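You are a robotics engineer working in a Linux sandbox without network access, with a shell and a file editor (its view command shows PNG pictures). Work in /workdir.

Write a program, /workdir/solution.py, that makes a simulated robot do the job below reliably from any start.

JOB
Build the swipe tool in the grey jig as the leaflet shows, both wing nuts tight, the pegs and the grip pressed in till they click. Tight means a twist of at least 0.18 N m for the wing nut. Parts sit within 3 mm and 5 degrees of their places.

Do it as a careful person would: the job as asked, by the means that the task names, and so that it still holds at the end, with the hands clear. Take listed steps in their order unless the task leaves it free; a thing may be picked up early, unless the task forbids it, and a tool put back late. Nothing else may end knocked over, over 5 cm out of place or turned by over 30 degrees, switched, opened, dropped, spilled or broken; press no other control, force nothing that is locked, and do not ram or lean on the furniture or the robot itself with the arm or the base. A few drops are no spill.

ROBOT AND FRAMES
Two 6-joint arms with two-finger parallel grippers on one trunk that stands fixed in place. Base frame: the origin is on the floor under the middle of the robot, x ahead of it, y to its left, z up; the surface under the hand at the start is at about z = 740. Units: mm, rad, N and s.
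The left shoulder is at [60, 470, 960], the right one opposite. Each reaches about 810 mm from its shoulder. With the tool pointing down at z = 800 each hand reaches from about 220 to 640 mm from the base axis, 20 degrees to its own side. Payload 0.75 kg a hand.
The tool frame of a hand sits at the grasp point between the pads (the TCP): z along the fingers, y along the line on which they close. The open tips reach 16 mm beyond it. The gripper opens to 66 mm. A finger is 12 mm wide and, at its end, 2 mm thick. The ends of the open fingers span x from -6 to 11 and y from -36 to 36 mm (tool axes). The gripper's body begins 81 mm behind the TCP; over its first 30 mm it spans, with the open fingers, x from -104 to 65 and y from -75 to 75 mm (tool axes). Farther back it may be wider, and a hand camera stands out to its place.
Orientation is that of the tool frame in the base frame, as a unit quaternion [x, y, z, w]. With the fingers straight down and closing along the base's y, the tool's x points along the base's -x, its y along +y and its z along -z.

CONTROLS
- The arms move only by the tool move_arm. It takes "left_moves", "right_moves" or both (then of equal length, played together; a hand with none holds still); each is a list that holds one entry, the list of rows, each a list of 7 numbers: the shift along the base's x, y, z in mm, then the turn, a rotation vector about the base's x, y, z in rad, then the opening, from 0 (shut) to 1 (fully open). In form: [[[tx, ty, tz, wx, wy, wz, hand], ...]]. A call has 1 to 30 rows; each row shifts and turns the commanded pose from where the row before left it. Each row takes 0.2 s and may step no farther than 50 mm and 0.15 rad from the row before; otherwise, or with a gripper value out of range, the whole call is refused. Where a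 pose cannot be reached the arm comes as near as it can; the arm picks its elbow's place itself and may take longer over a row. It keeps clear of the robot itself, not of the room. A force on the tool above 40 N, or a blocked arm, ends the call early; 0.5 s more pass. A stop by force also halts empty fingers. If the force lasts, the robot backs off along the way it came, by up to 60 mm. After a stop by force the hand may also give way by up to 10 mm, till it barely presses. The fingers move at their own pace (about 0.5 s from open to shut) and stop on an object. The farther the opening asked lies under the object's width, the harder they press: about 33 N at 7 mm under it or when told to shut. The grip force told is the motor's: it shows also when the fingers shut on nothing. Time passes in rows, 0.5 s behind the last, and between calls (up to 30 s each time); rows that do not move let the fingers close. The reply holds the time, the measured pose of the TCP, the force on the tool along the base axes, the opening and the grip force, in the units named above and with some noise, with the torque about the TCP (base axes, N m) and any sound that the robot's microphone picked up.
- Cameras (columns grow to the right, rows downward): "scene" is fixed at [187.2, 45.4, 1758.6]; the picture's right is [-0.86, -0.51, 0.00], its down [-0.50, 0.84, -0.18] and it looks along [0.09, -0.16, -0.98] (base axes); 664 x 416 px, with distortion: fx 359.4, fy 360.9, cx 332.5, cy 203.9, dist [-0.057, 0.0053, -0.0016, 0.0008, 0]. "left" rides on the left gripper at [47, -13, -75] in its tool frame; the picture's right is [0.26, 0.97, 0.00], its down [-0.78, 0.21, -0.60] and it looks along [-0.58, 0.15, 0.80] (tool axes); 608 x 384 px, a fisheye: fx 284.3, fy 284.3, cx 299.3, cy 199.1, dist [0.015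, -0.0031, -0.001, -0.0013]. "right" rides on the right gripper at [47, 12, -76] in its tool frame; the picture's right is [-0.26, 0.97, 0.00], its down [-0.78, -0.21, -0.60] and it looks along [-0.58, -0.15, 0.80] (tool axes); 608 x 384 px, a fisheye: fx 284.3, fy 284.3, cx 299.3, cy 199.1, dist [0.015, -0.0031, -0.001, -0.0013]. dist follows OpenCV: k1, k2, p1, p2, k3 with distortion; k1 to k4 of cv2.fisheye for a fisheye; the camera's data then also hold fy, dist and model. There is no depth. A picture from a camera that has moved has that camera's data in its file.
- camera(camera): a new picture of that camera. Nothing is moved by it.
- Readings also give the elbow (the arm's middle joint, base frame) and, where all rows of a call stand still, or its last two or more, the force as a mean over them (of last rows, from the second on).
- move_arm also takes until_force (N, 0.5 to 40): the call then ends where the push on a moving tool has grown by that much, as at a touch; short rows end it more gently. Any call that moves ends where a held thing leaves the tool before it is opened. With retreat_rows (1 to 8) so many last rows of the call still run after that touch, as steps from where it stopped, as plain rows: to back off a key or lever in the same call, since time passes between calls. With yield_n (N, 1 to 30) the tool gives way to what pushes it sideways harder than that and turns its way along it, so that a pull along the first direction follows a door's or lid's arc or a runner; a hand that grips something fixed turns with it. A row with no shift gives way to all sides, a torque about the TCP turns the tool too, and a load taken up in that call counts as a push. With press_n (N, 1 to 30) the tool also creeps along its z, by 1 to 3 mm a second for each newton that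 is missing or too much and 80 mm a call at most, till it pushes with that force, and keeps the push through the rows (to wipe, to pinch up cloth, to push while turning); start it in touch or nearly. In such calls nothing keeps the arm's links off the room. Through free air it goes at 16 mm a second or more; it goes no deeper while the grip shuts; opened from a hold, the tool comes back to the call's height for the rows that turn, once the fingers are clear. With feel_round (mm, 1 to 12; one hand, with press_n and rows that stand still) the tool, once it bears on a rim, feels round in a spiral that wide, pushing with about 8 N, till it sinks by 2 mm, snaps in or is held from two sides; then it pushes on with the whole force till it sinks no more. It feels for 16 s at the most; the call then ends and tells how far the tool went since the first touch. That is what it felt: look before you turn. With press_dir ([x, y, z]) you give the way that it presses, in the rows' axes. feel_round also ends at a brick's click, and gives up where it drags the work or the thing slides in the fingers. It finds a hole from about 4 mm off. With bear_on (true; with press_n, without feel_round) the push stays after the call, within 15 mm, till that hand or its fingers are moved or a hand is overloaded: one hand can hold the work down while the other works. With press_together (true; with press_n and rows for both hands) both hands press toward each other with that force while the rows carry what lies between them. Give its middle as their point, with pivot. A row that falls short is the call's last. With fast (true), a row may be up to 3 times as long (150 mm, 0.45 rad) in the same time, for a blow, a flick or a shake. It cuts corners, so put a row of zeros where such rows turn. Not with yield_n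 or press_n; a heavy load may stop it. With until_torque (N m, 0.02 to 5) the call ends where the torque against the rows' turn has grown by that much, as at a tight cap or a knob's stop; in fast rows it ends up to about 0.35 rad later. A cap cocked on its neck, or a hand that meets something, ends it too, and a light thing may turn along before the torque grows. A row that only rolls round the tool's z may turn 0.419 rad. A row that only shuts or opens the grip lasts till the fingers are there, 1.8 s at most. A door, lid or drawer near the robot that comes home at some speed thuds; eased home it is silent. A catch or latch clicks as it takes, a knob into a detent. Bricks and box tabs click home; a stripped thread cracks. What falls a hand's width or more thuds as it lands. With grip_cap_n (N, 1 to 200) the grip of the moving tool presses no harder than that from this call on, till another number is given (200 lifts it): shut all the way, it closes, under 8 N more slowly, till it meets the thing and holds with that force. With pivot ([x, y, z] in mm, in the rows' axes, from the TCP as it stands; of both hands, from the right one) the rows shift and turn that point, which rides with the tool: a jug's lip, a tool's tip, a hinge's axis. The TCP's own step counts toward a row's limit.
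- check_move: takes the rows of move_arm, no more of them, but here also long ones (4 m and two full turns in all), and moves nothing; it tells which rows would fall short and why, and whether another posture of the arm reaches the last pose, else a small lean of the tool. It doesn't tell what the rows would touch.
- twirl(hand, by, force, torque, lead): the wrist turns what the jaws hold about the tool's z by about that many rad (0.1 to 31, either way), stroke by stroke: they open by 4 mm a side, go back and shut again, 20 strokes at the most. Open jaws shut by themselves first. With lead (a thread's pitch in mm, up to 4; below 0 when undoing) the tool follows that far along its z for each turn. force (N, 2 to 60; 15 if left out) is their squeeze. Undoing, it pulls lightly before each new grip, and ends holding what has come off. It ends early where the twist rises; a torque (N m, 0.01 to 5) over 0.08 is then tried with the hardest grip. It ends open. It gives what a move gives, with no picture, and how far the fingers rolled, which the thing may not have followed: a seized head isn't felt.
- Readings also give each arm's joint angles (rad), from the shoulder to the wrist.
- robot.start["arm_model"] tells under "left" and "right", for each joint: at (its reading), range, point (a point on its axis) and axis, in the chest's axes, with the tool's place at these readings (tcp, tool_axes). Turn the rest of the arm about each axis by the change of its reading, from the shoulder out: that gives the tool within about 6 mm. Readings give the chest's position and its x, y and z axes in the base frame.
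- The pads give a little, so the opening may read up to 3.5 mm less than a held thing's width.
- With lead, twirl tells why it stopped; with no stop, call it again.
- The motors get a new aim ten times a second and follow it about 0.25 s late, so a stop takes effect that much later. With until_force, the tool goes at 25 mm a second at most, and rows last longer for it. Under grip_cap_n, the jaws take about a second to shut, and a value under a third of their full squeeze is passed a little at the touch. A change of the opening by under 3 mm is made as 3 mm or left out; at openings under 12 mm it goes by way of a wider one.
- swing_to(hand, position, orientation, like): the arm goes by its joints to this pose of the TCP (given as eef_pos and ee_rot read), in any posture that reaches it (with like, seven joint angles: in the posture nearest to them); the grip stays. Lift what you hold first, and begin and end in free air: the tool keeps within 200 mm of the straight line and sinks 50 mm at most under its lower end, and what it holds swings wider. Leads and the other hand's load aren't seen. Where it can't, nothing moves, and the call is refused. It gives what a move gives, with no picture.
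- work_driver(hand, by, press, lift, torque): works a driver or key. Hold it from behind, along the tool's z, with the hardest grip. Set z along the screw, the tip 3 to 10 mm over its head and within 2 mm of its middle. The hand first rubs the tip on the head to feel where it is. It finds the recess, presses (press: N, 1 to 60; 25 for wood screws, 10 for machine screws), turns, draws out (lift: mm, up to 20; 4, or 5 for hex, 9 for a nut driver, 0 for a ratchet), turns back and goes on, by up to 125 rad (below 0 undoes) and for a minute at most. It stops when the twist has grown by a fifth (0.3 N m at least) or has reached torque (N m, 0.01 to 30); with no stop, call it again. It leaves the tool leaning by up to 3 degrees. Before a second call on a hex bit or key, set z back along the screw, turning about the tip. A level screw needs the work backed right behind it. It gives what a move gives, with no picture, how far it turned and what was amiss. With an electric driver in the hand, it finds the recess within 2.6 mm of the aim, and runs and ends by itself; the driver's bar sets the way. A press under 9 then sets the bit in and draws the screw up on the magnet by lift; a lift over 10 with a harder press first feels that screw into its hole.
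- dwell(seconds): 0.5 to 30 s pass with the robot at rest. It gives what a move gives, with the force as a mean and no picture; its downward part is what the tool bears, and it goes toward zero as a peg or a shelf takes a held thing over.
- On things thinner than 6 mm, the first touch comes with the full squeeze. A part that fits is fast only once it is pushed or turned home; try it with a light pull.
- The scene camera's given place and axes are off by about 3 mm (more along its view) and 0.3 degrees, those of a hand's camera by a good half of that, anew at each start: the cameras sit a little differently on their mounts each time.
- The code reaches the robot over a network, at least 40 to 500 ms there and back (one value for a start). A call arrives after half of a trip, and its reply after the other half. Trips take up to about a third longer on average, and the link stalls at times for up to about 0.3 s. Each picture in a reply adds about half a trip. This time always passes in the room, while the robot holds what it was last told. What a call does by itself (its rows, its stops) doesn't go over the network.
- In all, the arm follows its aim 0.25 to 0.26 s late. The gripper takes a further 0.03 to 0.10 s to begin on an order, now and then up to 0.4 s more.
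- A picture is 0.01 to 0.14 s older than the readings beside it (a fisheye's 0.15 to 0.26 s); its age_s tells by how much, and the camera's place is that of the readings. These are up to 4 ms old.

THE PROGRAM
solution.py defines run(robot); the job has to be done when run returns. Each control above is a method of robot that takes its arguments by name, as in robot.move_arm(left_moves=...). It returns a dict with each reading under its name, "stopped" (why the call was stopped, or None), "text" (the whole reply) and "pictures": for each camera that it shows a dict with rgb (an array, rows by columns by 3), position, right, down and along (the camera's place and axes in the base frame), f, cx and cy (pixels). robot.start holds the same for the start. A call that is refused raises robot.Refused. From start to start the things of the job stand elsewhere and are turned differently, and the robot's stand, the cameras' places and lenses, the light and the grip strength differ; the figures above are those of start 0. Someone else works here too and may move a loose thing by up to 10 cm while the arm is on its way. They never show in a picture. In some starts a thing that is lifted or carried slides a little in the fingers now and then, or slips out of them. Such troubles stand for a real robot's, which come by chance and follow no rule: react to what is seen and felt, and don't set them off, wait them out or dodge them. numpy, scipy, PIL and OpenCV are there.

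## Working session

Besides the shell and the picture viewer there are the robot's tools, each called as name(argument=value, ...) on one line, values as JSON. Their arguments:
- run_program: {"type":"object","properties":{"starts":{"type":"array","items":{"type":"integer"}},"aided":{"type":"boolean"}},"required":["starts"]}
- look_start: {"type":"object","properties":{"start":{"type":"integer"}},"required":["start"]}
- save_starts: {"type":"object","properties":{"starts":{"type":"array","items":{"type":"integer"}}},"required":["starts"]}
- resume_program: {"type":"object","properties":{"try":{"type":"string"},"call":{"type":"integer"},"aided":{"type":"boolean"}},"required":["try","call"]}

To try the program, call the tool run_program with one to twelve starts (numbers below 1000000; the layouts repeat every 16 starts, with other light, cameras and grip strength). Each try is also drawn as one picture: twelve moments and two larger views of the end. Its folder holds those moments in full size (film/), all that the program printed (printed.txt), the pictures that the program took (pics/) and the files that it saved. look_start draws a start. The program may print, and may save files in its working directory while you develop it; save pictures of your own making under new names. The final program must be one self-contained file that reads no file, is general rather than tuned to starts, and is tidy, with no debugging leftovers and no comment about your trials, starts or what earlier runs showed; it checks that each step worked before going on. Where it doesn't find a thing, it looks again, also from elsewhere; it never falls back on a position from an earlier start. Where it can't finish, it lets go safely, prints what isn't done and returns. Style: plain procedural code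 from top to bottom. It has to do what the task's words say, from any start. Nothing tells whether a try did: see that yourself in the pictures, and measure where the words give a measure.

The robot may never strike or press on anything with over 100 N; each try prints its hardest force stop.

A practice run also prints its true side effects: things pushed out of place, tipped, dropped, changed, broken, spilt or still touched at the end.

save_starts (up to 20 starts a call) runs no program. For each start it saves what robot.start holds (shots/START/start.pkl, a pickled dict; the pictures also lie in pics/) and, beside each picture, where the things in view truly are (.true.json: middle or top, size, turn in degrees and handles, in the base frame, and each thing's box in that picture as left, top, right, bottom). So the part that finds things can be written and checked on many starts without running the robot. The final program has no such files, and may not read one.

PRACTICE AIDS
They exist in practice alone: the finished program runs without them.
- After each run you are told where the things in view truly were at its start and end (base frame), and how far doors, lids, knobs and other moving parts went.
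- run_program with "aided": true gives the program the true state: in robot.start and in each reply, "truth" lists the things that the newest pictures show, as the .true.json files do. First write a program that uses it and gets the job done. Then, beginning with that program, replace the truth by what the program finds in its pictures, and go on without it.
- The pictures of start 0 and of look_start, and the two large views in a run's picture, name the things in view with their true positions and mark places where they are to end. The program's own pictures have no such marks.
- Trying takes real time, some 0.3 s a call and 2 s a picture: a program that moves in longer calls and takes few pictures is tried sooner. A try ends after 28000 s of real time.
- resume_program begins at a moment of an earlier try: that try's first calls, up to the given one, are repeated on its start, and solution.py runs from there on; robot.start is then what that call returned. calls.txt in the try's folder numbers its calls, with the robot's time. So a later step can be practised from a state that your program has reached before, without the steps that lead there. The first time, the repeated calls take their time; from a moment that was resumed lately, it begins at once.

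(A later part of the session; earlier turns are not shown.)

```bash
cd /workdir/dev; cat src/40_calib.py src/45_find.py src/50_move.py
```

```text
# ---------------------------------------------------------------- calibration on the jig

LOCAL_RANGE = 1.0
LOCAL_SPREAD = np.array([0.3, 0.4, 0.5, 0.8, 0.8, 0.8]) * 1e-3
JIG_STATES, PADDLE_STATES = np.arange(48, 52), np.arange(52, 55)


def start_calibration():
    """State: per arm joint offsets, camera mount, local offsets and footing; the jig; the paddle."""
    arm = np.r_[0.03, 0.03, 0.04, 0.06, 0.06, 0.06, [1.5] * 3, [0.004] * 3, LOCAL_SPREAD, 4, 4, 3,
                0.007, 0.007, 0.001]
    world.state = np.zeros(55)
    world.covariance = np.diag(np.r_[arm, arm, 100, 100, 0.1, 1.0, 0.3, 0.3, 0.003] ** 2)


def jig_pose():
    x, y, z, yaw = world.state[JIG_STATES]
    return pose(rot(yaw * Z), (x, y, z))


def paddle_pose():
    x, y, yaw = world.state[PADDLE_STATES]
    return jig_pose() @ pose(rot(yaw * Z), (x, y, 0))


def lens_in_hand(arm):
    return arm.mount @ small(world.state[arm.states[6:12]])


def aim_view(view):
    """Sets the view's true pose from the calibration; returns its twist per state."""
    arm = view.arm
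    nominal, twists = chain(arm, view.reading + offsets(arm, view.reading))
    view.tool, twists = footing(arm) @ nominal, adjoint(footing(arm)) @ twists
    view.pose = view.tool @ lens_in_hand(arm)
    view.covers = covers(view)
    derivative = np.zeros((6, 55))
    derivative[:, arm.states] = np.c_[twists, adjoint(view.pose), twists, adjoint(shift(*arm.shoulder))]
    return derivative


def sighting(view, shape):
    """Expected pose of the jig or paddle, and its own-frame twist per state as the camera sees it."""
    derivative = -aim_view(view)
    T = jig_pose() if shape is JIG else paddle_pose()
    derivative[:, JIG_STATES] = adjoint(pose(position=jig_pose()[:3, 3]))[:, [0, 1, 2, 5]]
    if shape is PADDLE:
        derivative[:, PADDLE_STATES] = adjoint(T)[:, [0, 1, 5]]
    return T, adjoint(inv(T)) @ derivative


def absorb(view, shape, found):
    """Iterated Kalman update from a fit of the jig or paddle; far-off fits are dropped."""
    seen, before, P = inv(view.pose) @ found.pose, world.state.copy(), world.covariance
    noise = np.linalg.inv(found.information + 1e-6 * np.eye(6)) + np.diag([0.1] * 3 + [5e-4] * 3) ** 2
    for _ in range(3):
        T, H = sighting(view, shape)
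        miss = gap(inv(T) @ view.pose @ seen, np.eye(4)) + H @ (world.state - before)
        surprise = np.linalg.inv(H @ P @ H.T + noise)
        world.state = before + P @ H.T @ surprise @ miss
    accepted = miss @ surprise @ miss < 40
    view.log.append((int(found.count), round(float(found.share), 2), round(float(miss @ surprise @ miss), 1)))  # DBG
    if accepted:
        P = P - P @ H.T @ surprise @ H @ P
        world.covariance = (P + P.T) / 2
    else:
        world.state = before
    aim_view(view)
    return accepted


def calibrate(view):
    """Lets the paddle and jig in a view refine the calibration; tells whether they were seen."""
    arm, P = view.arm, world.covariance
    local = arm.states[12:18]
    fade = np.exp(-(np.linalg.norm(view.reading - arm.last_look) + 0.01) / LOCAL_RANGE)
    world.state[local] *= fade
    P[local] *= fade
    P[:, local] *= fade
    P[local, local] += (1 - fade ** 2) * LOCAL_SPREAD ** 2
    P[PADDLE_STATES, PADDLE_STATES] += np.array([0.03, 0.03, 3e-4]) ** 2
    arm.last_look, used = view.reading, False
    for shape in (PADDLE, JIG):
        T, H = sighting(view, shape)
        found = fit([view], shape, T, H @ world.covariance @ H.T + np.diag([0.5] * 3 + [0.003] * 3) ** 2, 20)
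        if found.count > 25 and found.share > 0.5:
            used |= absorb(view, shape, found)
    return used


def make_view(arm, picture):
    view = Record(arm=arm, rgb=picture["rgb"].astype(np.float32), width=arm.width,
                  focal=np.array([picture["f"], picture["fy"]]), centre=np.array([picture["cx"], picture["cy"]]),
                  lens=np.r_[picture["dist"][::-1], 1], reading=arm.reading)
    view.log = []  # DBG
    aim_view(view)
    return view


def look(arm):
    view = make_view(arm, world.robot.camera(camera=arm.name)["pictures"][arm.name])
    view.calibrated = arm.oriented and calibrate(view)
    keep(view)  # DBG
    return view
# ---------------------------------------------------------------- finding the jig

def plan_view(view, height, low, high, scale):
    """The view as seen from above on a level plane: colours, and where they are valid."""
    x, y = np.meshgrid(np.arange(low[0], high[0], scale), np.arange(low[1], high[1], scale))
    points = np.stack([x, y, 0 * x + height], -1)
    uv = pixels(view, points)
    free = sample(free_pixels(view).astype(np.float32), uv) > 0.5
    return sample(view.rgb, uv), in_frame(view, uv) & free


def free_pixels(view):
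    """Mask of the pixels that the hand's own fingers leave free."""
    mask = np.ones(view.rgb.shape[:2], np.uint8)
    for shape, T, _ in finger_covers(view):
        for solid in shape.solids:
            dense = np.vstack([solid + (np.roll(solid, k, 0) - solid) * s
                               for k in range(1, len(solid)) for s in (0, 0.25, 0.5)])
            cv2.fillConvexPoly(mask, cv2.convexHull(pixels(view, apply(T, dense)).round().astype(np.int32)), 0)
    return cv2.erode(mask, np.ones((7, 7), np.uint8)) > 0


def balanced(colours, valid):
    """Colours relative to the white of the table top."""
    level = colours[valid].sum(1)
    return colours / np.median(colours[valid][level > np.percentile(level, 70)], 0)


def stencil(solids, yaw, half, scale):
    image = np.zeros((2 * half + 1,) * 2, np.float32)
    for solid in solids:
        corners = (solid @ turn(Z, yaw).T)[:, :2] / scale + half
        cv2.fillConvexPoly(image, cv2.convexHull(corners.round().astype(np.int32)), 1)
    return image


def spot_jig(view):
    """Looks for the wooden T on its grey plate anywhere in a view, and calibrates on it."""
    low, scale = np.array([150, -500]), 4
    colours, valid = plan_view(view, TABLE + 18, low, (850, 500), scale)
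    if valid.sum() < 500:
        return False
    r, g, b = np.moveaxis(balanced(colours, valid), -1, 0)
    warmth = (r - b) / (r + b + 0.05)
    wood = np.clip((warmth - 0.1) / 0.1, 0, 1) * valid
    grey = np.clip((0.8 - g) / 0.1, 0, 1) * np.clip((g - 0.2) / 0.1, 0, 1) * (valid - wood)
    guesses = []
    for yaw in range(0, 360, 6):
        paddle, plate = stencil(PADDLE.solids[:2], yaw, 52, scale), stencil(JIG.solids[:1], yaw, 52, scale)
        plate = (plate - paddle).clip(0)
        merit = cv2.filter2D((wood - grey).astype(np.float32), -1, paddle / paddle.sum() - plate / plate.sum(),
                             borderType=cv2.BORDER_CONSTANT)
        guesses.append((merit.max(), yaw, *(low + scale * np.array(cv2.minMaxLoc(merit)[3]))))
    view.covers = finger_covers(view)
    fits = [fit([view], PADDLE, pose(turn(Z, yaw), (x, y, TABLE + 20)), np.diag([12] * 3 + [0.08] * 3) ** 2, 20)
            for _, yaw, x, y in sorted(guesses)[-3:]]
    fits = [fit([view], PADDLE, found.pose, np.diag([2] * 3 + [0.02] * 3) ** 2, 20) for found in fits]
    found = max(fits, key=lambda found: found.count * found.share)
    view.log.append((sorted(guesses)[-1], found.count, found.share))  # DBG
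    if found.count < 90 or found.share < 0.75:
        return False
    if not world.jig_found:
        world.state[JIG_STATES] = *found.pose[:2, 3], TABLE + 20, np.radians(bearing(found.pose[:, 0]))
    used = absorb(view, PADDLE, found)
    world.jig_found |= used
    return used
# ---------------------------------------------------------------- getting about without collisions

TABLE_TOP = make_shape([box((-2000, 2000), (-2000, 2000), (TABLE - 500, TABLE))])


def where(part):
    return tool(part.holder) @ part.in_hand if part.holder else part.pose


def obstacles(ignore=()):
    things = [(TABLE_TOP, np.eye(4))] + world.furniture
    if world.jig_found:
        things += [(JIG, jig_pose()), (PADDLE, paddle_pose())]
    return things + [(part.shape, part.pose) for part in world.parts
                     if part.pose is not None and not part.holder and part not in ignore]


def distance(points, things):
    """Distance of each point from the nearest box of the things, up to 40 mm."""
    flat = points.reshape(-1, 3).astype(np.float32)
    result = np.full(len(flat), 40.0)
    for shape, T in things:
        for centre, half in shape.boxes:
            near = np.flatnonzero(((flat - apply(T, centre)) ** 2).sum(1) < (np.linalg.norm(half) + 40) ** 2)
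            beyond = abs(apply(inv(T), flat[near]) - centre) - half
            result[near] = np.minimum(result[near], np.linalg.norm(beyond.clip(0), axis=1) + beyond.max(1).clip(None, 0))
    return result.reshape(points.shape[:-1])


def clearance(tools, opening, things, load=np.zeros((0, 3))):
    """Room to spare round the hand, and the points of its load, at each of the tool poses."""
    points = np.vstack([FINGER_POINTS, FINGER_POINTS * (1, -1, 1), BODY_POINTS, load])
    side = np.r_[np.repeat([0.5, -0.5], len(FINGER_POINTS)), np.zeros(len(BODY_POINTS) + len(load))]
    need = 0.05 * (FINGERTIP[2] - points[:, 2]) * (np.arange(len(points)) < len(points) - len(load))
    points = points + (np.reshape(opening, (-1, 1)) * side)[..., None] * Y
    return (distance(points @ tools[:, :3, :3].swapaxes(1, 2) + tools[:, None, :3, 3], things) - need).min(1)


def ease(arm, tools, opening, things):
    """How comfortably the arm takes each tool pose, and gets there from above; below zero it cannot."""
    result = 40 * np.minimum(reach(arm, tools), reach(arm, raised(tools, 30)) + 0.05)
    result[(result < 0) | (tools[:, 2, 2] > -0.5)] = -np.inf
    reached, opening = result > 0, np.broadcast_to(opening, result.shape)
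    for chunk in np.array_split(np.flatnonzero(reached), 1 + reached.sum() // 1000) if reached.any() else ():
        result[chunk] = np.minimum(result[chunk], 2 * clearance(tools[chunk], opening[chunk], things))
    return result


def load_points(arm):
    return apply(arm.held.in_hand, arm.held.shape.edges[::4, :3]) if arm.held else np.zeros((0, 3))


def find_way(arm, T):
    """Joint angles that swing the arm to the tool pose T, raised and drawn in as far as is needed."""
    start, goal, things, best = true_angles(arm), angles_for(arm, T), obstacles(), (-10, None)
    for lift, pull in ((0, 0), (0.06, 0), (0.14, 0), (0.14, 0.3), (0.28, 0), (0.28, 0.4), (0.4, 0.8), (0.1, 0.8)):
        detour = np.array([0, -lift - 0.6 * pull, pull, 0, 0, 0])
        stops = [start, start + detour, goal + detour, goal] if lift else [start, goal]
        path = np.vstack([sweep(a, b) for a, b in zip(stops, stops[1:])])
        room = clearance(np.array([tool_at(arm, a) for a in [start, *path]]), arm.width, things, load_points(arm))
        spare = room.min() - min(14, room[0] - 0.5, room[-1] - 0.5)
        if len(room) > 8:
            spare = min(spare, room[3:-3].min() - 14)
        if spare > best[0]:
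            best = spare, path
        if spare >= 0:
            break
    return best[1]


def travel(arm, T, aside=False):
    """Brings the tool to T, with the other arm out of the way."""
    for other in world.arms:
        if other is not arm and not other.parked and not aside:
            park(other)
    path = find_way(arm, T)
    if path is None:
        raise Failed(f"the {arm.name} arm finds no free way")
    arm.bias, arm.landings, arm.parked = np.zeros(6), 0, aside
    if drive(arm, path).stopped:
        raise Failed(f"the {arm.name} arm was stopped on its way")


def gaze(arm, point, R, distance):
    """Tool pose of orientation R whose camera has the point in the free part of its picture."""
    lens = lens_in_hand(arm)
    return pose(R, point - R @ apply(lens, distance * unit(np.array([0, -0.3, 1]))))


def park(arm):
    travel(arm, pose(facing(0), (330, arm.side * 450, 980)), aside=True)


def outward(arm, point):
    return bearing(point - arm.shoulder)
```

```bash
cd /workdir/dev; cat src/55_survey.py src/60_grasp.py src/65_plan.py src/70_carry.py
```

```text
# ---------------------------------------------------------------- looking round

CALIBRATION_VIEWS = ((-40, 25, 0, 200), (-90, 10, 20, 180), (-150, -30, 0, 180), (150, -25, -10, 170),
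                     (80, 10, -25, 170), (10, 45, 0, 160), (0, 0, 0, 150), (-20, 25, 25, 150))
BACKDROP = make_shape([box((0, 400), (-700, 700), (0, 330))])


def nearest_arm(point):
    return min(world.arms, key=lambda arm: np.linalg.norm(point[:3] - arm.shoulder))


def look_from(arm, tools):
    """Takes a picture from the first of the tool poses that is comfortable; None if there is none."""
    fine = ease(arm, np.array(tools), arm.width, obstacles()) > 2
    for T in np.array(tools)[fine][:2]:
        if find_way(arm, T) is not None:
            travel(arm, T)
            return look(arm)
    return None


def find_jig(arm):
    """Brings the jig into two pictures, without trusting the arm's readings yet."""
    places = [(430, 0), (430, 150 * arm.side), (560, 0), (430, -150 * arm.side), (330, 0), (560, 200 * arm.side)]
    sightings = 0
    for k, place in enumerate(places):
        point = apply(jig_pose(), (-45, 0, 0)) if world.jig_found else np.r_[place, TABLE]
        view = look_from(arm, [gaze(arm, point, facing(outward(arm, point) + 25 * (k % 2), lean), 290 - 50 * sightings)
                               for lean in (15, 25, 35)])
        if view and spot_jig(view):
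            sightings += 1
            world.furniture = [(BACKDROP, jig_pose() @ shift(60, 0, -20) @ spin(Y, 36))]
        if sightings == 2:
            arm.oriented = True
            return
    raise Failed(f"the {arm.name} camera does not find the jig with the paddle in it")


def calibrate_arm(arm):
    """Pictures of the jig from all sides show how the arm's readings are off."""
    find_jig(arm)
    for yaw, lean, roll, distance in CALIBRATION_VIEWS:
        point = apply(jig_pose(), (-45, 0, 0))
        T = gaze(arm, point, facing(outward(arm, point) + yaw, lean, roll), distance)
        inward = unit((arm.shoulder - point) * (1, 1, 0))
        world.views += filter(None, [look_from(arm, [shift(*inward * back) @ T for back in range(0, 130, 10)])])


def survey(arm):
    """Pictures from above of the arm's side of the table."""
    for k, y in enumerate(arm.side * np.arange(-420, 421, 140)):
        for x in (-170, -30, 110)[::1 if k % 2 else -1]:
            point = apply(jig_pose(), (x, y, -20))
            if nearest_arm(point) is arm and abs(point[1]) < 600:
                tools = [gaze(arm, point, facing(outward(arm, point), lean), 230) for lean in range(-15, 40, 10)]
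                world.views += filter(None, [look_from(arm, tools)])


def close_ups(arm, point, distance=115, yaws=(0, -65, 65)):
    """Pictures of a point from several sides."""
    views = [look_from(arm, [gaze(arm, point, facing(outward(arm, point) + yaw * share, lean), distance + more)
                             for more in (0, 30, 70) for share in (1, 0.6, 0.3) for lean in (10, 20, 0, 30, 40, -10)])
             for yaw in yaws]
    return [view for view in views if view]
# ---------------------------------------------------------------- ways to hold each kind of part

def grasp_at(point, heading, lean, depth=3.0):
    """Tool pose, in a part's frame, that has the point between the pads, so deep behind their tips."""
    R = facing(heading, lean)
    return pose(R, point - R @ (FINGERTIP - depth * Z))


def reaching(point, heading, lean, below):
    """Such a grasp whose lowest corner reaches so far below the point."""
    return grasp_at(point, heading, lean, (below - 5 * abs(np.sin(np.radians(lean)))) / np.cos(np.radians(lean)))


def make_grasps(rows):
    """Rows of tool pose, width between the pads, and cost."""
    poses, widths, costs = map(np.array, zip(*rows))
    return Record(poses=poses, widths=widths, costs=costs)


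def strip_grasps(shape, heft):
    """By the long edges; off the middle the weight twists the grip, and on a flat top little edge is left."""
    (x, _, z), (half, _, _) = shape.boxes[0]
    return make_grasps((reaching((x, y, z), heading, lean, z + under), 2 * half + 1.8,
                        heft * abs(y) + (under < 0) * 8 / z + abs(lean) / 100)
                       for y in (0, -12, 12, -26, 26, -38, 38) for heading in (90, -90) for lean in range(-45, 56, 5)
                       for under in (4.5, -0.4))


def all_round(point, width, cost, heading=0, depth=3.0):
    """Grasps that close along one line, from every side round it."""
    return [(grasp_at(point, heading + half, lean, depth), width, cost)
            for half in (0, 180) for lean in range(-180, 180, 5)]


def make_kind(name, shape, grasps, force, rests, twins):
    """Rests: how it lies on a flat top. Twins: the turns that leave it looking the same."""
    points = np.vstack(shape.solids)
    middle = (points.min(0) + points.max(0)) / 2
    rests = [shift(*-apply(T, middle)[:2], -apply(T, points)[:, 2].min()) @ T for T in rests]
    twins = np.array([shift(*middle) @ T @ shift(*-middle) for T in twins])
    return Record(name=name, shape=shape, grasps=grasps, force=force, rests=rests, twins=twins,
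                  points=points, middle=middle)


def plain(kind, T):
    """The twin of a pose that is most like the kind's resting poses."""
    twins = T @ kind.twins
    return twins[np.argmax(2 * twins[:, 2, 2] - twins[:, 2, 0])]


def spins(step, axis=Z):
    return np.array([spin(axis, degrees) for degrees in range(0, 360, step)])


UPRIGHT, LYING = np.eye(4), spin(Y, 90)
SHEET_KIND = make_kind("sheet", SHEET, strip_grasps(SHEET, 0.08), 10, [UPRIGHT], spins(180, X))
RUBBER_KIND = make_kind("rubber strip", RUBBER, strip_grasps(RUBBER, 0.05), 15, [UPRIGHT], spins(180, X))
BAR_KIND = make_kind("clamp bar", BAR, strip_grasps(BAR, 0.25), 200, [UPRIGHT], spins(180, X))
NUT_KIND = make_kind("wing nut", NUT, make_grasps(all_round((0, 0, 13), 32, 0)), 20, [LYING, UPRIGHT], spins(180))
PEG_KIND = make_kind("peg", PEG, make_grasps(all_round((0, 0, 14), 14, 0)), 200, [LYING], spins(2))
GRIP_KIND = make_kind("grip", GRIP, make_grasps(
    (reaching((x, 0, 8), heading, lean, below), 26, abs(x) / 10 + abs(lean) / 50 + (6 - below) / 3)
    for x in (0, -15, 15, -30, 30) for heading in (0, 180) for lean in range(-40, 51, 10) for below in (6, 2)), 200, [UPRIGHT], spins(180))
# ---------------------------------------------------------------- planning a part's way to its seat

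def hold_costs(arm, part, places, grasps, room, graze=0.0):
    """Cost of holding the part at each place by each grasp, with the fingers opened by so much room."""
    tools = places[:, None] @ grasps.poses
    openings = np.tile(np.minimum(grasps.widths + room, FULL_OPEN), len(places))
    comfort = ease(arm, tools.reshape(-1, 4, 4), openings, obstacles([part])).reshape(tools.shape[:2])
    cost = 3 / (1 + comfort.clip(0)) - 2 * comfort.clip(None, 0) + 3 * abs(tools[..., 2, 1])
    cost += 4 * (1 + tools[..., 2, 2]) ** 2
    return np.where(comfort > -graze, cost, np.inf)


def support(point):
    """Height of the furniture under points."""
    point = np.asarray(point, float)
    height = np.full(point.shape[:-1], TABLE)
    for shape, T in [(JIG, jig_pose()), (PADDLE, paddle_pose())] + world.trays:
        local = apply(inv(T), point)
        for centre, half in shape.boxes:
            if min(half[:2]) > 4:
                over = (abs(local - centre)[..., :2] < half[:2]).all(-1)
                height[over] = np.maximum(height[over], T[2, 3] + centre[2] + half[2])
    return height


def staging_places(part, rests):
    """Free places to lay the part down between two grasps: on the jig, or on the table round it."""
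    spots = [(x, y, -8) for x in (-70, -100) for y in (-62, 62)] + [(x, y, -20) for x in (-120, -40) for y in (-170, 170)]
    if np.ptp(part.kind.points[:, 1]) > 100:
        spots.append((-90, 0, 0))
    places = jig_pose() @ np.array([shift(*spot) @ spin(Z, yaw) @ rest
                                    for spot in spots for yaw in range(0, 360, 15) for rest in rests])
    points = part.kind.shape.edges[::4, :3] @ places[:, :3, :3].swapaxes(1, 2) + places[:, None, :3, 3]
    return places[distance(points + 6 * Z, obstacles([part])).min(1) > 5]


def loose_grasps(part):
    """The likeliest grasps from any side that leave it to the part to settle between the pads."""
    points, middle, rows = apply(part.pose, part.kind.points), apply(part.pose, part.kind.middle), []
    deepest = min(5.5, middle[2] - points[:, 2].min() - 0.5)
    for heading in range(0, 360, 10):
        along, across = turn(Z, heading).T[:2]
        width, length = 2 * abs((points - middle) @ across).max(), np.ptp(points @ along)
        rows += [(inv(part.pose) @ reaching(middle + side * length * along, heading, lean, deepest - short), width,
                  width / 10 + abs(lean) / 30 + 5 * abs(side) + short / 2)
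                 for lean in range(-40, 51, 10) for side in (0, -0.22, 0.22) for short in (0, 3.5) if width < 58]
    if not rows:
        raise Failed(f"the {part.kind.name} is too wide as it lies")
    grasps = make_grasps(rows)
    costs = [hold_costs(arm, part, part.pose[None], grasps, 6, 4)[0] + grasps.costs for arm in world.arms]
    return make_grasps(rows[k] for k in np.min(costs, 0).argsort()[:40])


def cheapest(costs):
    """Least entry of a table of costs, and its indices."""
    return costs.min(), *np.unravel_index(costs.argmin(), costs.shape)


def plan(part, goals):
    """Next move: straight to a goal if one grasp serves for it, else to a place from where one does."""
    def costs(*question):
        return np.array([hold_costs(arm, part, *question) for arm in world.arms])

    def onward(stage):
        return (stage + grasps.costs + finish.min(1, keepdims=True)).min((0, 2))[:, None]

    grasps, places, final, loose = part.kind.grasps, goals, True, False
    start, finish = costs(part.pose[None], grasps, 10) + grasps.costs, costs(goals, grasps, 6)
    finish += 40 * np.linalg.norm(goals[:, 2, :2], axis=1, keepdims=True)
    cost, a, place, g = cheapest(start + finish)
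    if cost > 5 and start.min() < np.inf:
        stages = staging_places(part, part.kind.rests)
        stage = costs(stages, grasps, 10)
        staged = cheapest(start + stage + onward(stage) + 3)
        if staged[0] < cost:
            (cost, a, place, g), places, final = staged, stages, False
    if cost == np.inf:
        points = apply(part.pose, part.kind.points)
        places = staging_places(part, [shift(*-points.mean(0)[:2], -points[:, 2].min()) @ part.pose])
        later = onward(costs(places, grasps, 10)).clip(0, 6)
        grasps, final, loose = loose_grasps(part), False, True
        start = costs(part.pose[None], grasps, 6, 4) + grasps.costs
        cost, a, place, g = cheapest(start + costs(places, grasps, 12) + later)
    if cost == np.inf:
        raise Failed(f"no hand can take the {part.kind.name} where it lies")
    return Record(arm=world.arms[a], grasp=grasps.poses[g], width=grasps.widths[g], place=places[place], cost=cost,
                  final=final, loose=loose)
# ---------------------------------------------------------------- picking up and putting down

HOVER = 16.0


def doubt(T, across, up, tilt, yaw):
    """Own-frame covariance of a pose from its spreads in the base frame (mm, degrees)."""
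    back = np.kron(np.eye(2), T[:3, :3].T)
    return back @ np.diag(np.r_[across, across, up, np.radians([tilt, tilt, yaw])] ** 2) @ back.T


def way_out(T):
    """Upwards within the plane of the pads."""
    return unit(Z - T[2, 1] * T[:3, 1])


def back_out(arm, height=35):
    T = tool(arm)
    drive(arm, line(arm, T, shift(*way_out(T) * height) @ T, 12), learn=False)


def see_in_hand(arm, spread=1.0):
    """Fits the held part in the hand's own picture."""
    part, view = arm.held, look(arm)
    guess = view.tool @ part.in_hand
    back = np.kron(np.eye(2), part.in_hand[:3, :3].T)
    found = fit([view], part.shape, guess, back @ np.diag(spread * np.array([1, 0.6, 1, 0.02, 0.06, 0.02])) ** 2 @ back.T)
    print('   in hand', found.count, round(found.share, 2), gap(inv(view.tool) @ found.pose, part.in_hand) * [1, 1, 1, 57, 57, 57], view.log)  # DBG
    part.in_hand = inv(view.tool) @ found.pose
    VIEWS[-1]['fits'] = [(part.name, found.pose)]  # DBG
    return found


def pick(part, move):
    arm, up = move.arm, way_out(part.pose @ move.grasp)
    set_fingers(arm, min(move.width + (7 if move.loose else 11), FULL_OPEN))
    travel(arm, shift(*up * (HOVER + 14)) @ part.pose @ move.grasp)
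    land(arm, shift(*up * HOVER) @ part.pose @ move.grasp, tolerance=2, tries=2)
    found = fit([look(arm)], part.shape, part.pose, doubt(part.pose, 0.8, 0.5, 1, 1.5))
    print('   hover', found.count, round(found.share, 2), gap(found.pose, part.pose) * [1, 1, 1, 57, 57, 57])  # DBG
    VIEWS[-1]['fits'] = [(part.name, found.pose)]  # DBG
    part.pose = found.pose
    T = part.pose @ move.grasp
    land(arm, shift(*up * HOVER) @ T, tolerance=0.8, tries=4)
    sink(arm, (tool(arm) - T)[:3, 3] @ up, 8, up)
    print('   at grasp', gap(tool(arm), T) * [1, 1, 1, 57, 57, 57])  # DBG
    width = set_fingers(arm, 0, part.kind.force, rows=7)
    print('   width', width, 'of', move.width)  # DBG
    part.in_hand, part.holder, arm.held = inv(tool(arm)) @ part.pose, arm, part
    part.in_hand[1, 3] = inv(move.grasp)[1, 3]
    back_out(arm)


def let_go(arm, room=10):
    part = arm.held
    part.pose, part.holder, arm.held = plain(part.kind, where(part)), None, None
    set_fingers(arm, min(arm.width + room, FULL_OPEN))


def put_down(arm, place):
    part = arm.held
    T = place @ inv(part.in_hand)
    travel(arm, raised(T, 30))
    land(arm, raised(T, 10), tolerance=1.5, tries=3)
    sink(arm, (where(part) - place)[2, 3])
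    print('   put', gap(where(part), place) * [1, 1, 1, 57, 57, 57])  # DBG
    let_go(arm)
    back_out(arm)
```

```bash
cd /workdir/dev; cat dbg.py build.py lib.py sub.py exp/common.py; echo ------; cat exp/e22.py
```

```text
import pickle, time, json, base64, zlib
np.set_printoptions(precision=2, suppress=True, linewidth=200)
TRACE, VIEWS = [], []
say = print
def debug_to_file():
    global print
    f = open('debug.txt', 'w')
    print = lambda *a: say(*a, file=f, flush=True)
def trace(arm, rows, reply):
    TRACE.append(dict(arm=arm.name, rows=rows, command=arm.command.copy(), aim=arm.aim.copy(), way=arm.way.copy(), droop=arm.droop.copy(), play=arm.play.copy(),
                      reading=arm.reading.copy(), tool=tool(arm), reply={k: v for k, v in reply.items() if k != 'pictures'}))
def keep(view):
    d = {k: v for k, v in vars(view).items() if k not in ('arm', 'rgb', 'covers')}
    d.update(name=view.arm.name, jpg=cv2.imencode('.png', view.rgb.astype(np.uint8))[1], paddle=paddle_pose(), call=len(TRACE), tag=getattr(world, 'tag', ''))
    view.index = len(VIEWS)
    VIEWS.append(d)
def dump():
    st = dict(state=world.state, covariance=world.covariance, arms=[{k: v for k, v in vars(a).items() if k != 'held'} for a in world.arms], things=getattr(world, 'things', None), jig=jig_pose())
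    pickle.dump(dict(trace=TRACE, views=VIEWS, **st), open('log.pkl', 'wb'))
def load_view(d):
    v = Record(**d); v.rgb = cv2.imdecode(d['jpg'], 1).astype(np.float32); v.covers = []
    return v
def canvas(view, s=2):
    return cv2.resize(view.rgb[..., ::-1].clip(0, 255).astype(np.uint8), None, fx=s, fy=s, interpolation=cv2.INTER_CUBIC)
def dots(im, uv, s=2, col=(0, 255, 0), r=10):
    for p in (uv + .5) * s - .5:
        if np.abs(p).max() < 9000: cv2.circle(im, (int(round(p[0] * 16)), int(round(p[1] * 16))), r, col, -1, cv2.LINE_AA, 4)
    return im
def overlay(view, items, s=2, im=None):
    im = canvas(view, s) if im is None else im
    for k, (shape, T) in enumerate(items):
        dots(im, edge_geometry(view, T, visible_edges(view, shape, T))[0], s, [(0, 255, 0), (255, 0, 255), (255, 255, 0), (0, 0, 255)][k % 4])
    return im
def crop(im, view, point, s, half):
    c = ((pixels(view, np.array(point, float)) + .5) * s).astype(int)
    return cv2.getRectSubPix(im, (2 * half, 2 * half), (float(c[0]) - .5, float(c[1]) - .5))
def tile(ims, cols):
    ims = list(ims)
    while len(ims) % cols: ims.append(ims[0] * 0)
    return np.vstack([np.hstack(ims[k:k + cols]) for k in range(0, len(ims), cols)])
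SHAPES = lambda: {'swipe sheet': SHEET, 'rubber strip': RUBBER, 'clamp bar': BAR, 'wing nut': NUT, 'guide peg': PEG, 'teal grip': GRIP}
def truth_map(things, J):
    c = ([t['centre'] for t in things if t['name'] == 'swipe paddle'] + [J[:3, 3] - (67.5, 0, 0)])[0]
    return J @ shift(-(round((c[0] + 67.5 - 445.5) / 50) * 50 + 445.5), -(round((c[1] - 25) / 50) * 50 + 25), -760)
def truth_pose(t, M):
    T, n, tilt = M @ pose(turn(Z, t['yaw']), t['centre']), t['name'], t.get('tilt', 0)
    if n == 'swipe sheet': return T @ spin(Z, 90) @ shift(-16, 0, -1)
    if n == 'rubber strip': return T @ spin(Z, 90) @ shift(0, 0, -1.5)
    if n == 'clamp bar': return T @ spin(Z, 90) @ shift(0, 0, -3)
    if n == 'wing nut': return T @ spin(X, tilt) @ spin(Z, 90) @ shift(0, 0, -9)
    if n == 'guide peg': return T @ spin(Y, tilt) @ shift(0, 0, -8)
    if n == 'teal grip': return T @ spin(Z, 90) @ shift(0, 0, -4)
    return T
import sys,glob,os,re
def resume():
    if len(sys.argv)<4: return 'RESUME = None'
    import zlib,base64
    folder=glob.glob('/workdir/runs/'+sys.argv[2]+'*')[0]
    call=int(re.findall(r'== checkpoint %s call (\d+)'%sys.argv[3],open(folder+'/printed.txt').read())[-1])
    print('resume',os.path.basename(folder),'call',call)
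    return 'RESUME = %r, %d'%(base64.b64encode(zlib.compress(open(folder+'/cp_%s.pkl'%sys.argv[3],'rb').read())).decode(),call)
def source(exp=None,final=False,upto='99'):
    d=os.path.dirname(os.path.abspath(__file__))
    parts=[open(f).read().strip('\n') for f in sorted(glob.glob(d+'/src/*.py')) if os.path.basename(f)[:2]<=upto]
    if not final: parts.insert(2,open(d+'/dbg.py').read())
    if exp: parts.append(resume());parts.append(open(d+'/exp/common.py').read());parts.append(open(d+'/exp/'+exp+'.py').read())
    s='\n\n\n'.join(parts)+'\n'
    if final: s=''.join(l for l in s.splitlines(True) if '# DBG' not in l)
    return s
if __name__=='__main__':
    a=sys.argv[1] if len(sys.argv)>1 else None
    s=source(None,True) if a=='final' else source(a)
    compile(s,'solution.py','exec');open('/workdir/solution.py','w').write(s);print(len(s.splitlines()),'lines')
import sys;sys.path.insert(0,'/workdir/dev')
import build
open('/tmp/sol_dev.py','w').write(build.source())
exec(compile(open('/tmp/sol_dev.py').read(),'/tmp/sol_dev.py','exec'))
def sub(f,*pairs):
    f=f if f.startswith('/') else '/workdir/dev/'+f
    s=open(f).read()
    for a,b in pairs:
        assert a in s,(f,a)
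        s=s.replace(a,b)
    open(f,'w').write(s)
class Counted:
    def __init__(self, robot, calls=0): self.r, self.calls, self.Refused, self.start = robot, calls, robot.Refused, robot.start; self.seen = {(t['name'], tuple(t.get('centre', ()))): t for t in robot.start.get('truth', [])}
    def __getattr__(self, name):
        def call(**k):
            self.calls += 1
            reply = getattr(self.r, name)(**k)
            for t in reply.get('truth', []): self.seen[t['name'], tuple(t.get('centre', ()))] = t
            if 'truth' in reply: self.truth = reply['truth']
            return reply
        return call
def checkpoint(name):
    robot = world.robot; d = {k: v for k, v in vars(world).items() if k not in ('robot', 'reply', 'views')}
    class P(pickle.Pickler):
        def persistent_id(self, o):
            if o is Record: return 'Record'
            if isinstance(o, Record) and (hasattr(o, 'solids') or hasattr(o, 'twins')):
                for k, v in globals().items():
                    if v is o and k.isupper(): return k
    with open(f'cp_{name}.pkl', 'wb') as f: P(f).dump(d)
    say(f'== checkpoint {name} call {robot.calls} t={world.reply["time_s"]}')
def restore(blob):
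    import io
    class U(pickle.Unpickler):
        def persistent_load(self, k): return globals()[k]
    vars(world).update(U(io.BytesIO(blob)).load())
def begin(robot):
    world.robot, world.jig_found, world.parts, world.furniture = Counted(robot), False, [], []; world.views = []
    debug_to_file()
    if RESUME:
        restore(zlib.decompress(base64.b64decode(RESUME[0]))); world.robot.calls = RESUME[1]; world.reply = robot.start
        return world.arms
    start_calibration()
    world.arms = [make_arm(n, i, robot.start) for i, n in enumerate(('left', 'right'))]
    return world.arms
def truth(name=None):
    things = world.robot.camera(camera='scene')['truth']
    return [t for t in things if name is None or t['name'] == name]
def tell(*names):
    things = truth(); M = inv(truth_map(world.things, np.eye(4)))
    for t in things:
        if any(n in t['name'] for n in names): print('   truth', t['name'], apply(inv(M), t['centre']), t.get('yaw'), t.get('tilt'), {k: v for k, v in t.items() if k not in ('name', 'centre', 'size', 'yaw', 'tilt', 'box')})
LEAFLET_ = make_shape([box((0, 6), (-215, 215), (0, 330))])
REST_ = make_shape([box((-60, 60), (-84, 84), (0, 8)), box((43, 53), (-84, 84), (0, 20)), box((-53, -43), (-84, 84), (0, 20))])
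BLOCK_ = make_shape([box((-90, 90), (-62, 62), (0, 14))])
def aided_world():
    truth(); world.things = things = list(world.robot.seen.values()); world.furniture = []; M = truth_map(things, jig_pose())
    for t in things:
        flat = M @ pose(turn(Z, t.get('yaw', 0) + 90), (*t['centre'][:2], 740))
        if t['name'] in SHAPES(): world.parts.append(Record(name=t['name'], shape=SHAPES()[t['name']], kind=KINDS[t['name']], pose=plain(KINDS[t['name']], truth_pose(t, M)), holder=None))
        if t['name'] == 'leaflet': world.furniture.append((LEAFLET_, flat @ shift(-96, 0, 0) @ spin(Y, 36)))
        if t['name'] == 'strip rest': world.furniture.append((REST_, flat))
        if t['name'] == 'parts block': world.furniture.append((BLOCK_, flat))
    if not any(t['name'] == 'leaflet' for t in things): world.furniture.append((LEAFLET_, jig_pose() @ shift(100, 30, -20) @ spin(Y, 36)))
def guarded(f):
    import traceback
    def run(robot):
        try: f(robot)
        except Exception: say(traceback.format_exc())
        finally: dump()
    return run
def part_named(name, k=0): return [p for p in world.parts if name in p.name][k]
def refine(part, views, cov=(1.5, 1.5, 2, 4)):
    rng = np.random.default_rng(0); C = doubt(part.pose, *cov)
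    f = max((fit(views, part.shape, part.pose @ small(rng.multivariate_normal(np.zeros(6), C)), C, 5) for k in range(12)), key=lambda f: f.count)
    print('   refine', part.name, f.count, round(f.share, 2), gap(inv(part.pose) @ f.pose, np.eye(4)) * [1, 1, 1, 57, 57, 57]); part.pose = plain(part.kind, f.pose)
    for v in views: VIEWS[v.index]['fits'] = [(part.name, f.pose)]
    return f
def watch(arm, point, yaws=(0,), leans=(20,), d=130):
    views = []
    for yaw, lean in zip(yaws, leans):
        for extra in (0, 10, 20, 30, 40):
            T = gaze(arm, point, facing(outward(arm, point) + yaw, lean + extra), d)
            if ease(arm, T[None], arm.width, obstacles())[0] > 3:
                travel(arm, T); views.append(look(arm)); break
    return views
def F(arm): r = world.reply; return np.array(r.get(arm.name + '_mean force', r[arm.name + '_wrist_force']))
def rel(part): return gap(inv(paddle_pose()) @ where(part), np.eye(4)) * [1, 1, 1, 57.3, 57.3, 57.3]
KINDS={'swipe sheet': SHEET_KIND, 'rubber strip': RUBBER_KIND, 'clamp bar': BAR_KIND, 'wing nut': NUT_KIND, 'guide peg': PEG_KIND, 'teal grip': GRIP_KIND}
def said(r):
    return [l for l in r.text.split('\n') if l and not any(l.startswith(k) for k in ('time_s','left_','right_','chest','right j','left j'))]
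def nut_truth():
    for c in ('scene', 'right', 'left'):
        for t in world.robot.camera(camera=c)['truth']:
            if t['name'] == 'wing nut' and t['centre'][2] > 770: return t
def twist(arm):
    return round(float(np.array(world.reply[arm.name + '_torque']) @ tool(arm)[:3, 2]), 3)
def near_truth(name, point):
    for c in ('scene', 'right', 'left'):
        for t in world.robot.camera(camera=c)['truth']:
            if t['name'] == name and np.linalg.norm(np.array(t['centre'][:2]) - point[:2]) < 30: return t['centre'], t.get('tilt'), t['foot_top_z']
------
PEGS = 1
def bring(part, goals):
    for k in range(4):
        arm = min(world.arms, key=lambda a: np.linalg.norm(a.shoulder - part.pose[:3, 3]))
        set_fingers(arm, 66)
        refine(part, close_ups(arm, apply(part.pose, part.kind.middle)))
        m = plan(part, goals); print(' plan', m.arm.name, m.cost, m.final, m.loose)
        pick(part, m)
        if m.final: return m
        put_down(m.arm, m.place)
def hover(m, part):
    arm = m.arm; goal = inv(paddle_pose()) @ m.place
    at = lambda h: paddle_pose() @ raised(goal, h - goal[2, 3]) @ inv(part.in_hand)
    see_in_hand(arm, 1.5)
    travel(arm, at(35)); see_in_hand(arm, .5)
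    land(arm, at(11), part.in_hand[:3, 3], 1); see_in_hand(arm, .5)
    return arm, at
def push(arm, part, P):
    base, T0 = arm.command, where(part); J = jacobian(arm, T0[:3, 3]); fix = np.zeros(3)
    for force in (4, 8, 12, 16, 20, 24, 28, 32):
        moved = (where(part) - T0)[:3, 3]; fix[:2] -= .5 * moved[:2]; fix[2] = moved[2]
        q = nominal_angles(arm, shift(*fix) @ base) - force * J[2] / JOINT_STIFFNESS
        r = send(arm, [nominal_pose(arm, q)] * 2); see_in_hand(arm, .5)
        print('  push', force, rel(part), F(arm), said(r), near_truth(part.name, P))
        if said(r) or r.stopped: break
@guarded
def run(robot):
    left, right = begin(robot)
    for arm in (right, left):
        world.tag = 'cal'; calibrate_arm(arm); world.tag = 'survey'; survey(arm)
    aided_world()
    for part in world.parts:
        if 'sheet' in part.name or 'bar' in part.name: continue
        world.tag = part.name; P = apply(part.pose, part.kind.middle)
        views = close_ups(nearest_arm(P), P + np.random.normal(size=3) * (2, 2, 1), 115 if part.kind in (NUT_KIND, PEG_KIND) else 150)
        for v in views: VIEWS[v.index]['fits'] = [(part.name, part.pose)]
    checkpoint('cal')
    if PEGS is None: return
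    for k, s in enumerate((-1, 1)):
        world.tag = 'peg'; part = part_named('peg', k); P = apply(paddle_pose(), (0, s * PEG_HOLE, 0))
        m = bring(part, paddle_pose() @ shift(0, s * PEG_HOLE, 2) @ spins(10)); arm, at = hover(m, part)
        checkpoint(f'peg_over{k}')
        e = land(arm, shift(1.5 * k, 0, 0) @ at(10), apply(part.in_hand, (0, 0, -8)), 0.4); print('  over', round(e, 2), rel(part), near_truth(part.name, P))
        if k == 0:
            r = sink(arm, 4); see_in_hand(arm, .5); print('  down', rel(part), F(arm), said(r), near_truth(part.name, P))
            push(arm, part, P)
        else:
            r = send(arm, [arm.command] * 3, press_n=25, feel_round=4, press_dir=[0, 0, -1]); see_in_hand(arm, .5)
            print('  feel', rel(part), F(arm), said(r), near_truth(part.name, P), world.reply['time_s'])
        checkpoint(f'peg_down{k}')
        let_go(arm); look(arm); back_out(arm); look(arm); print(near_truth(part.name, P))
```

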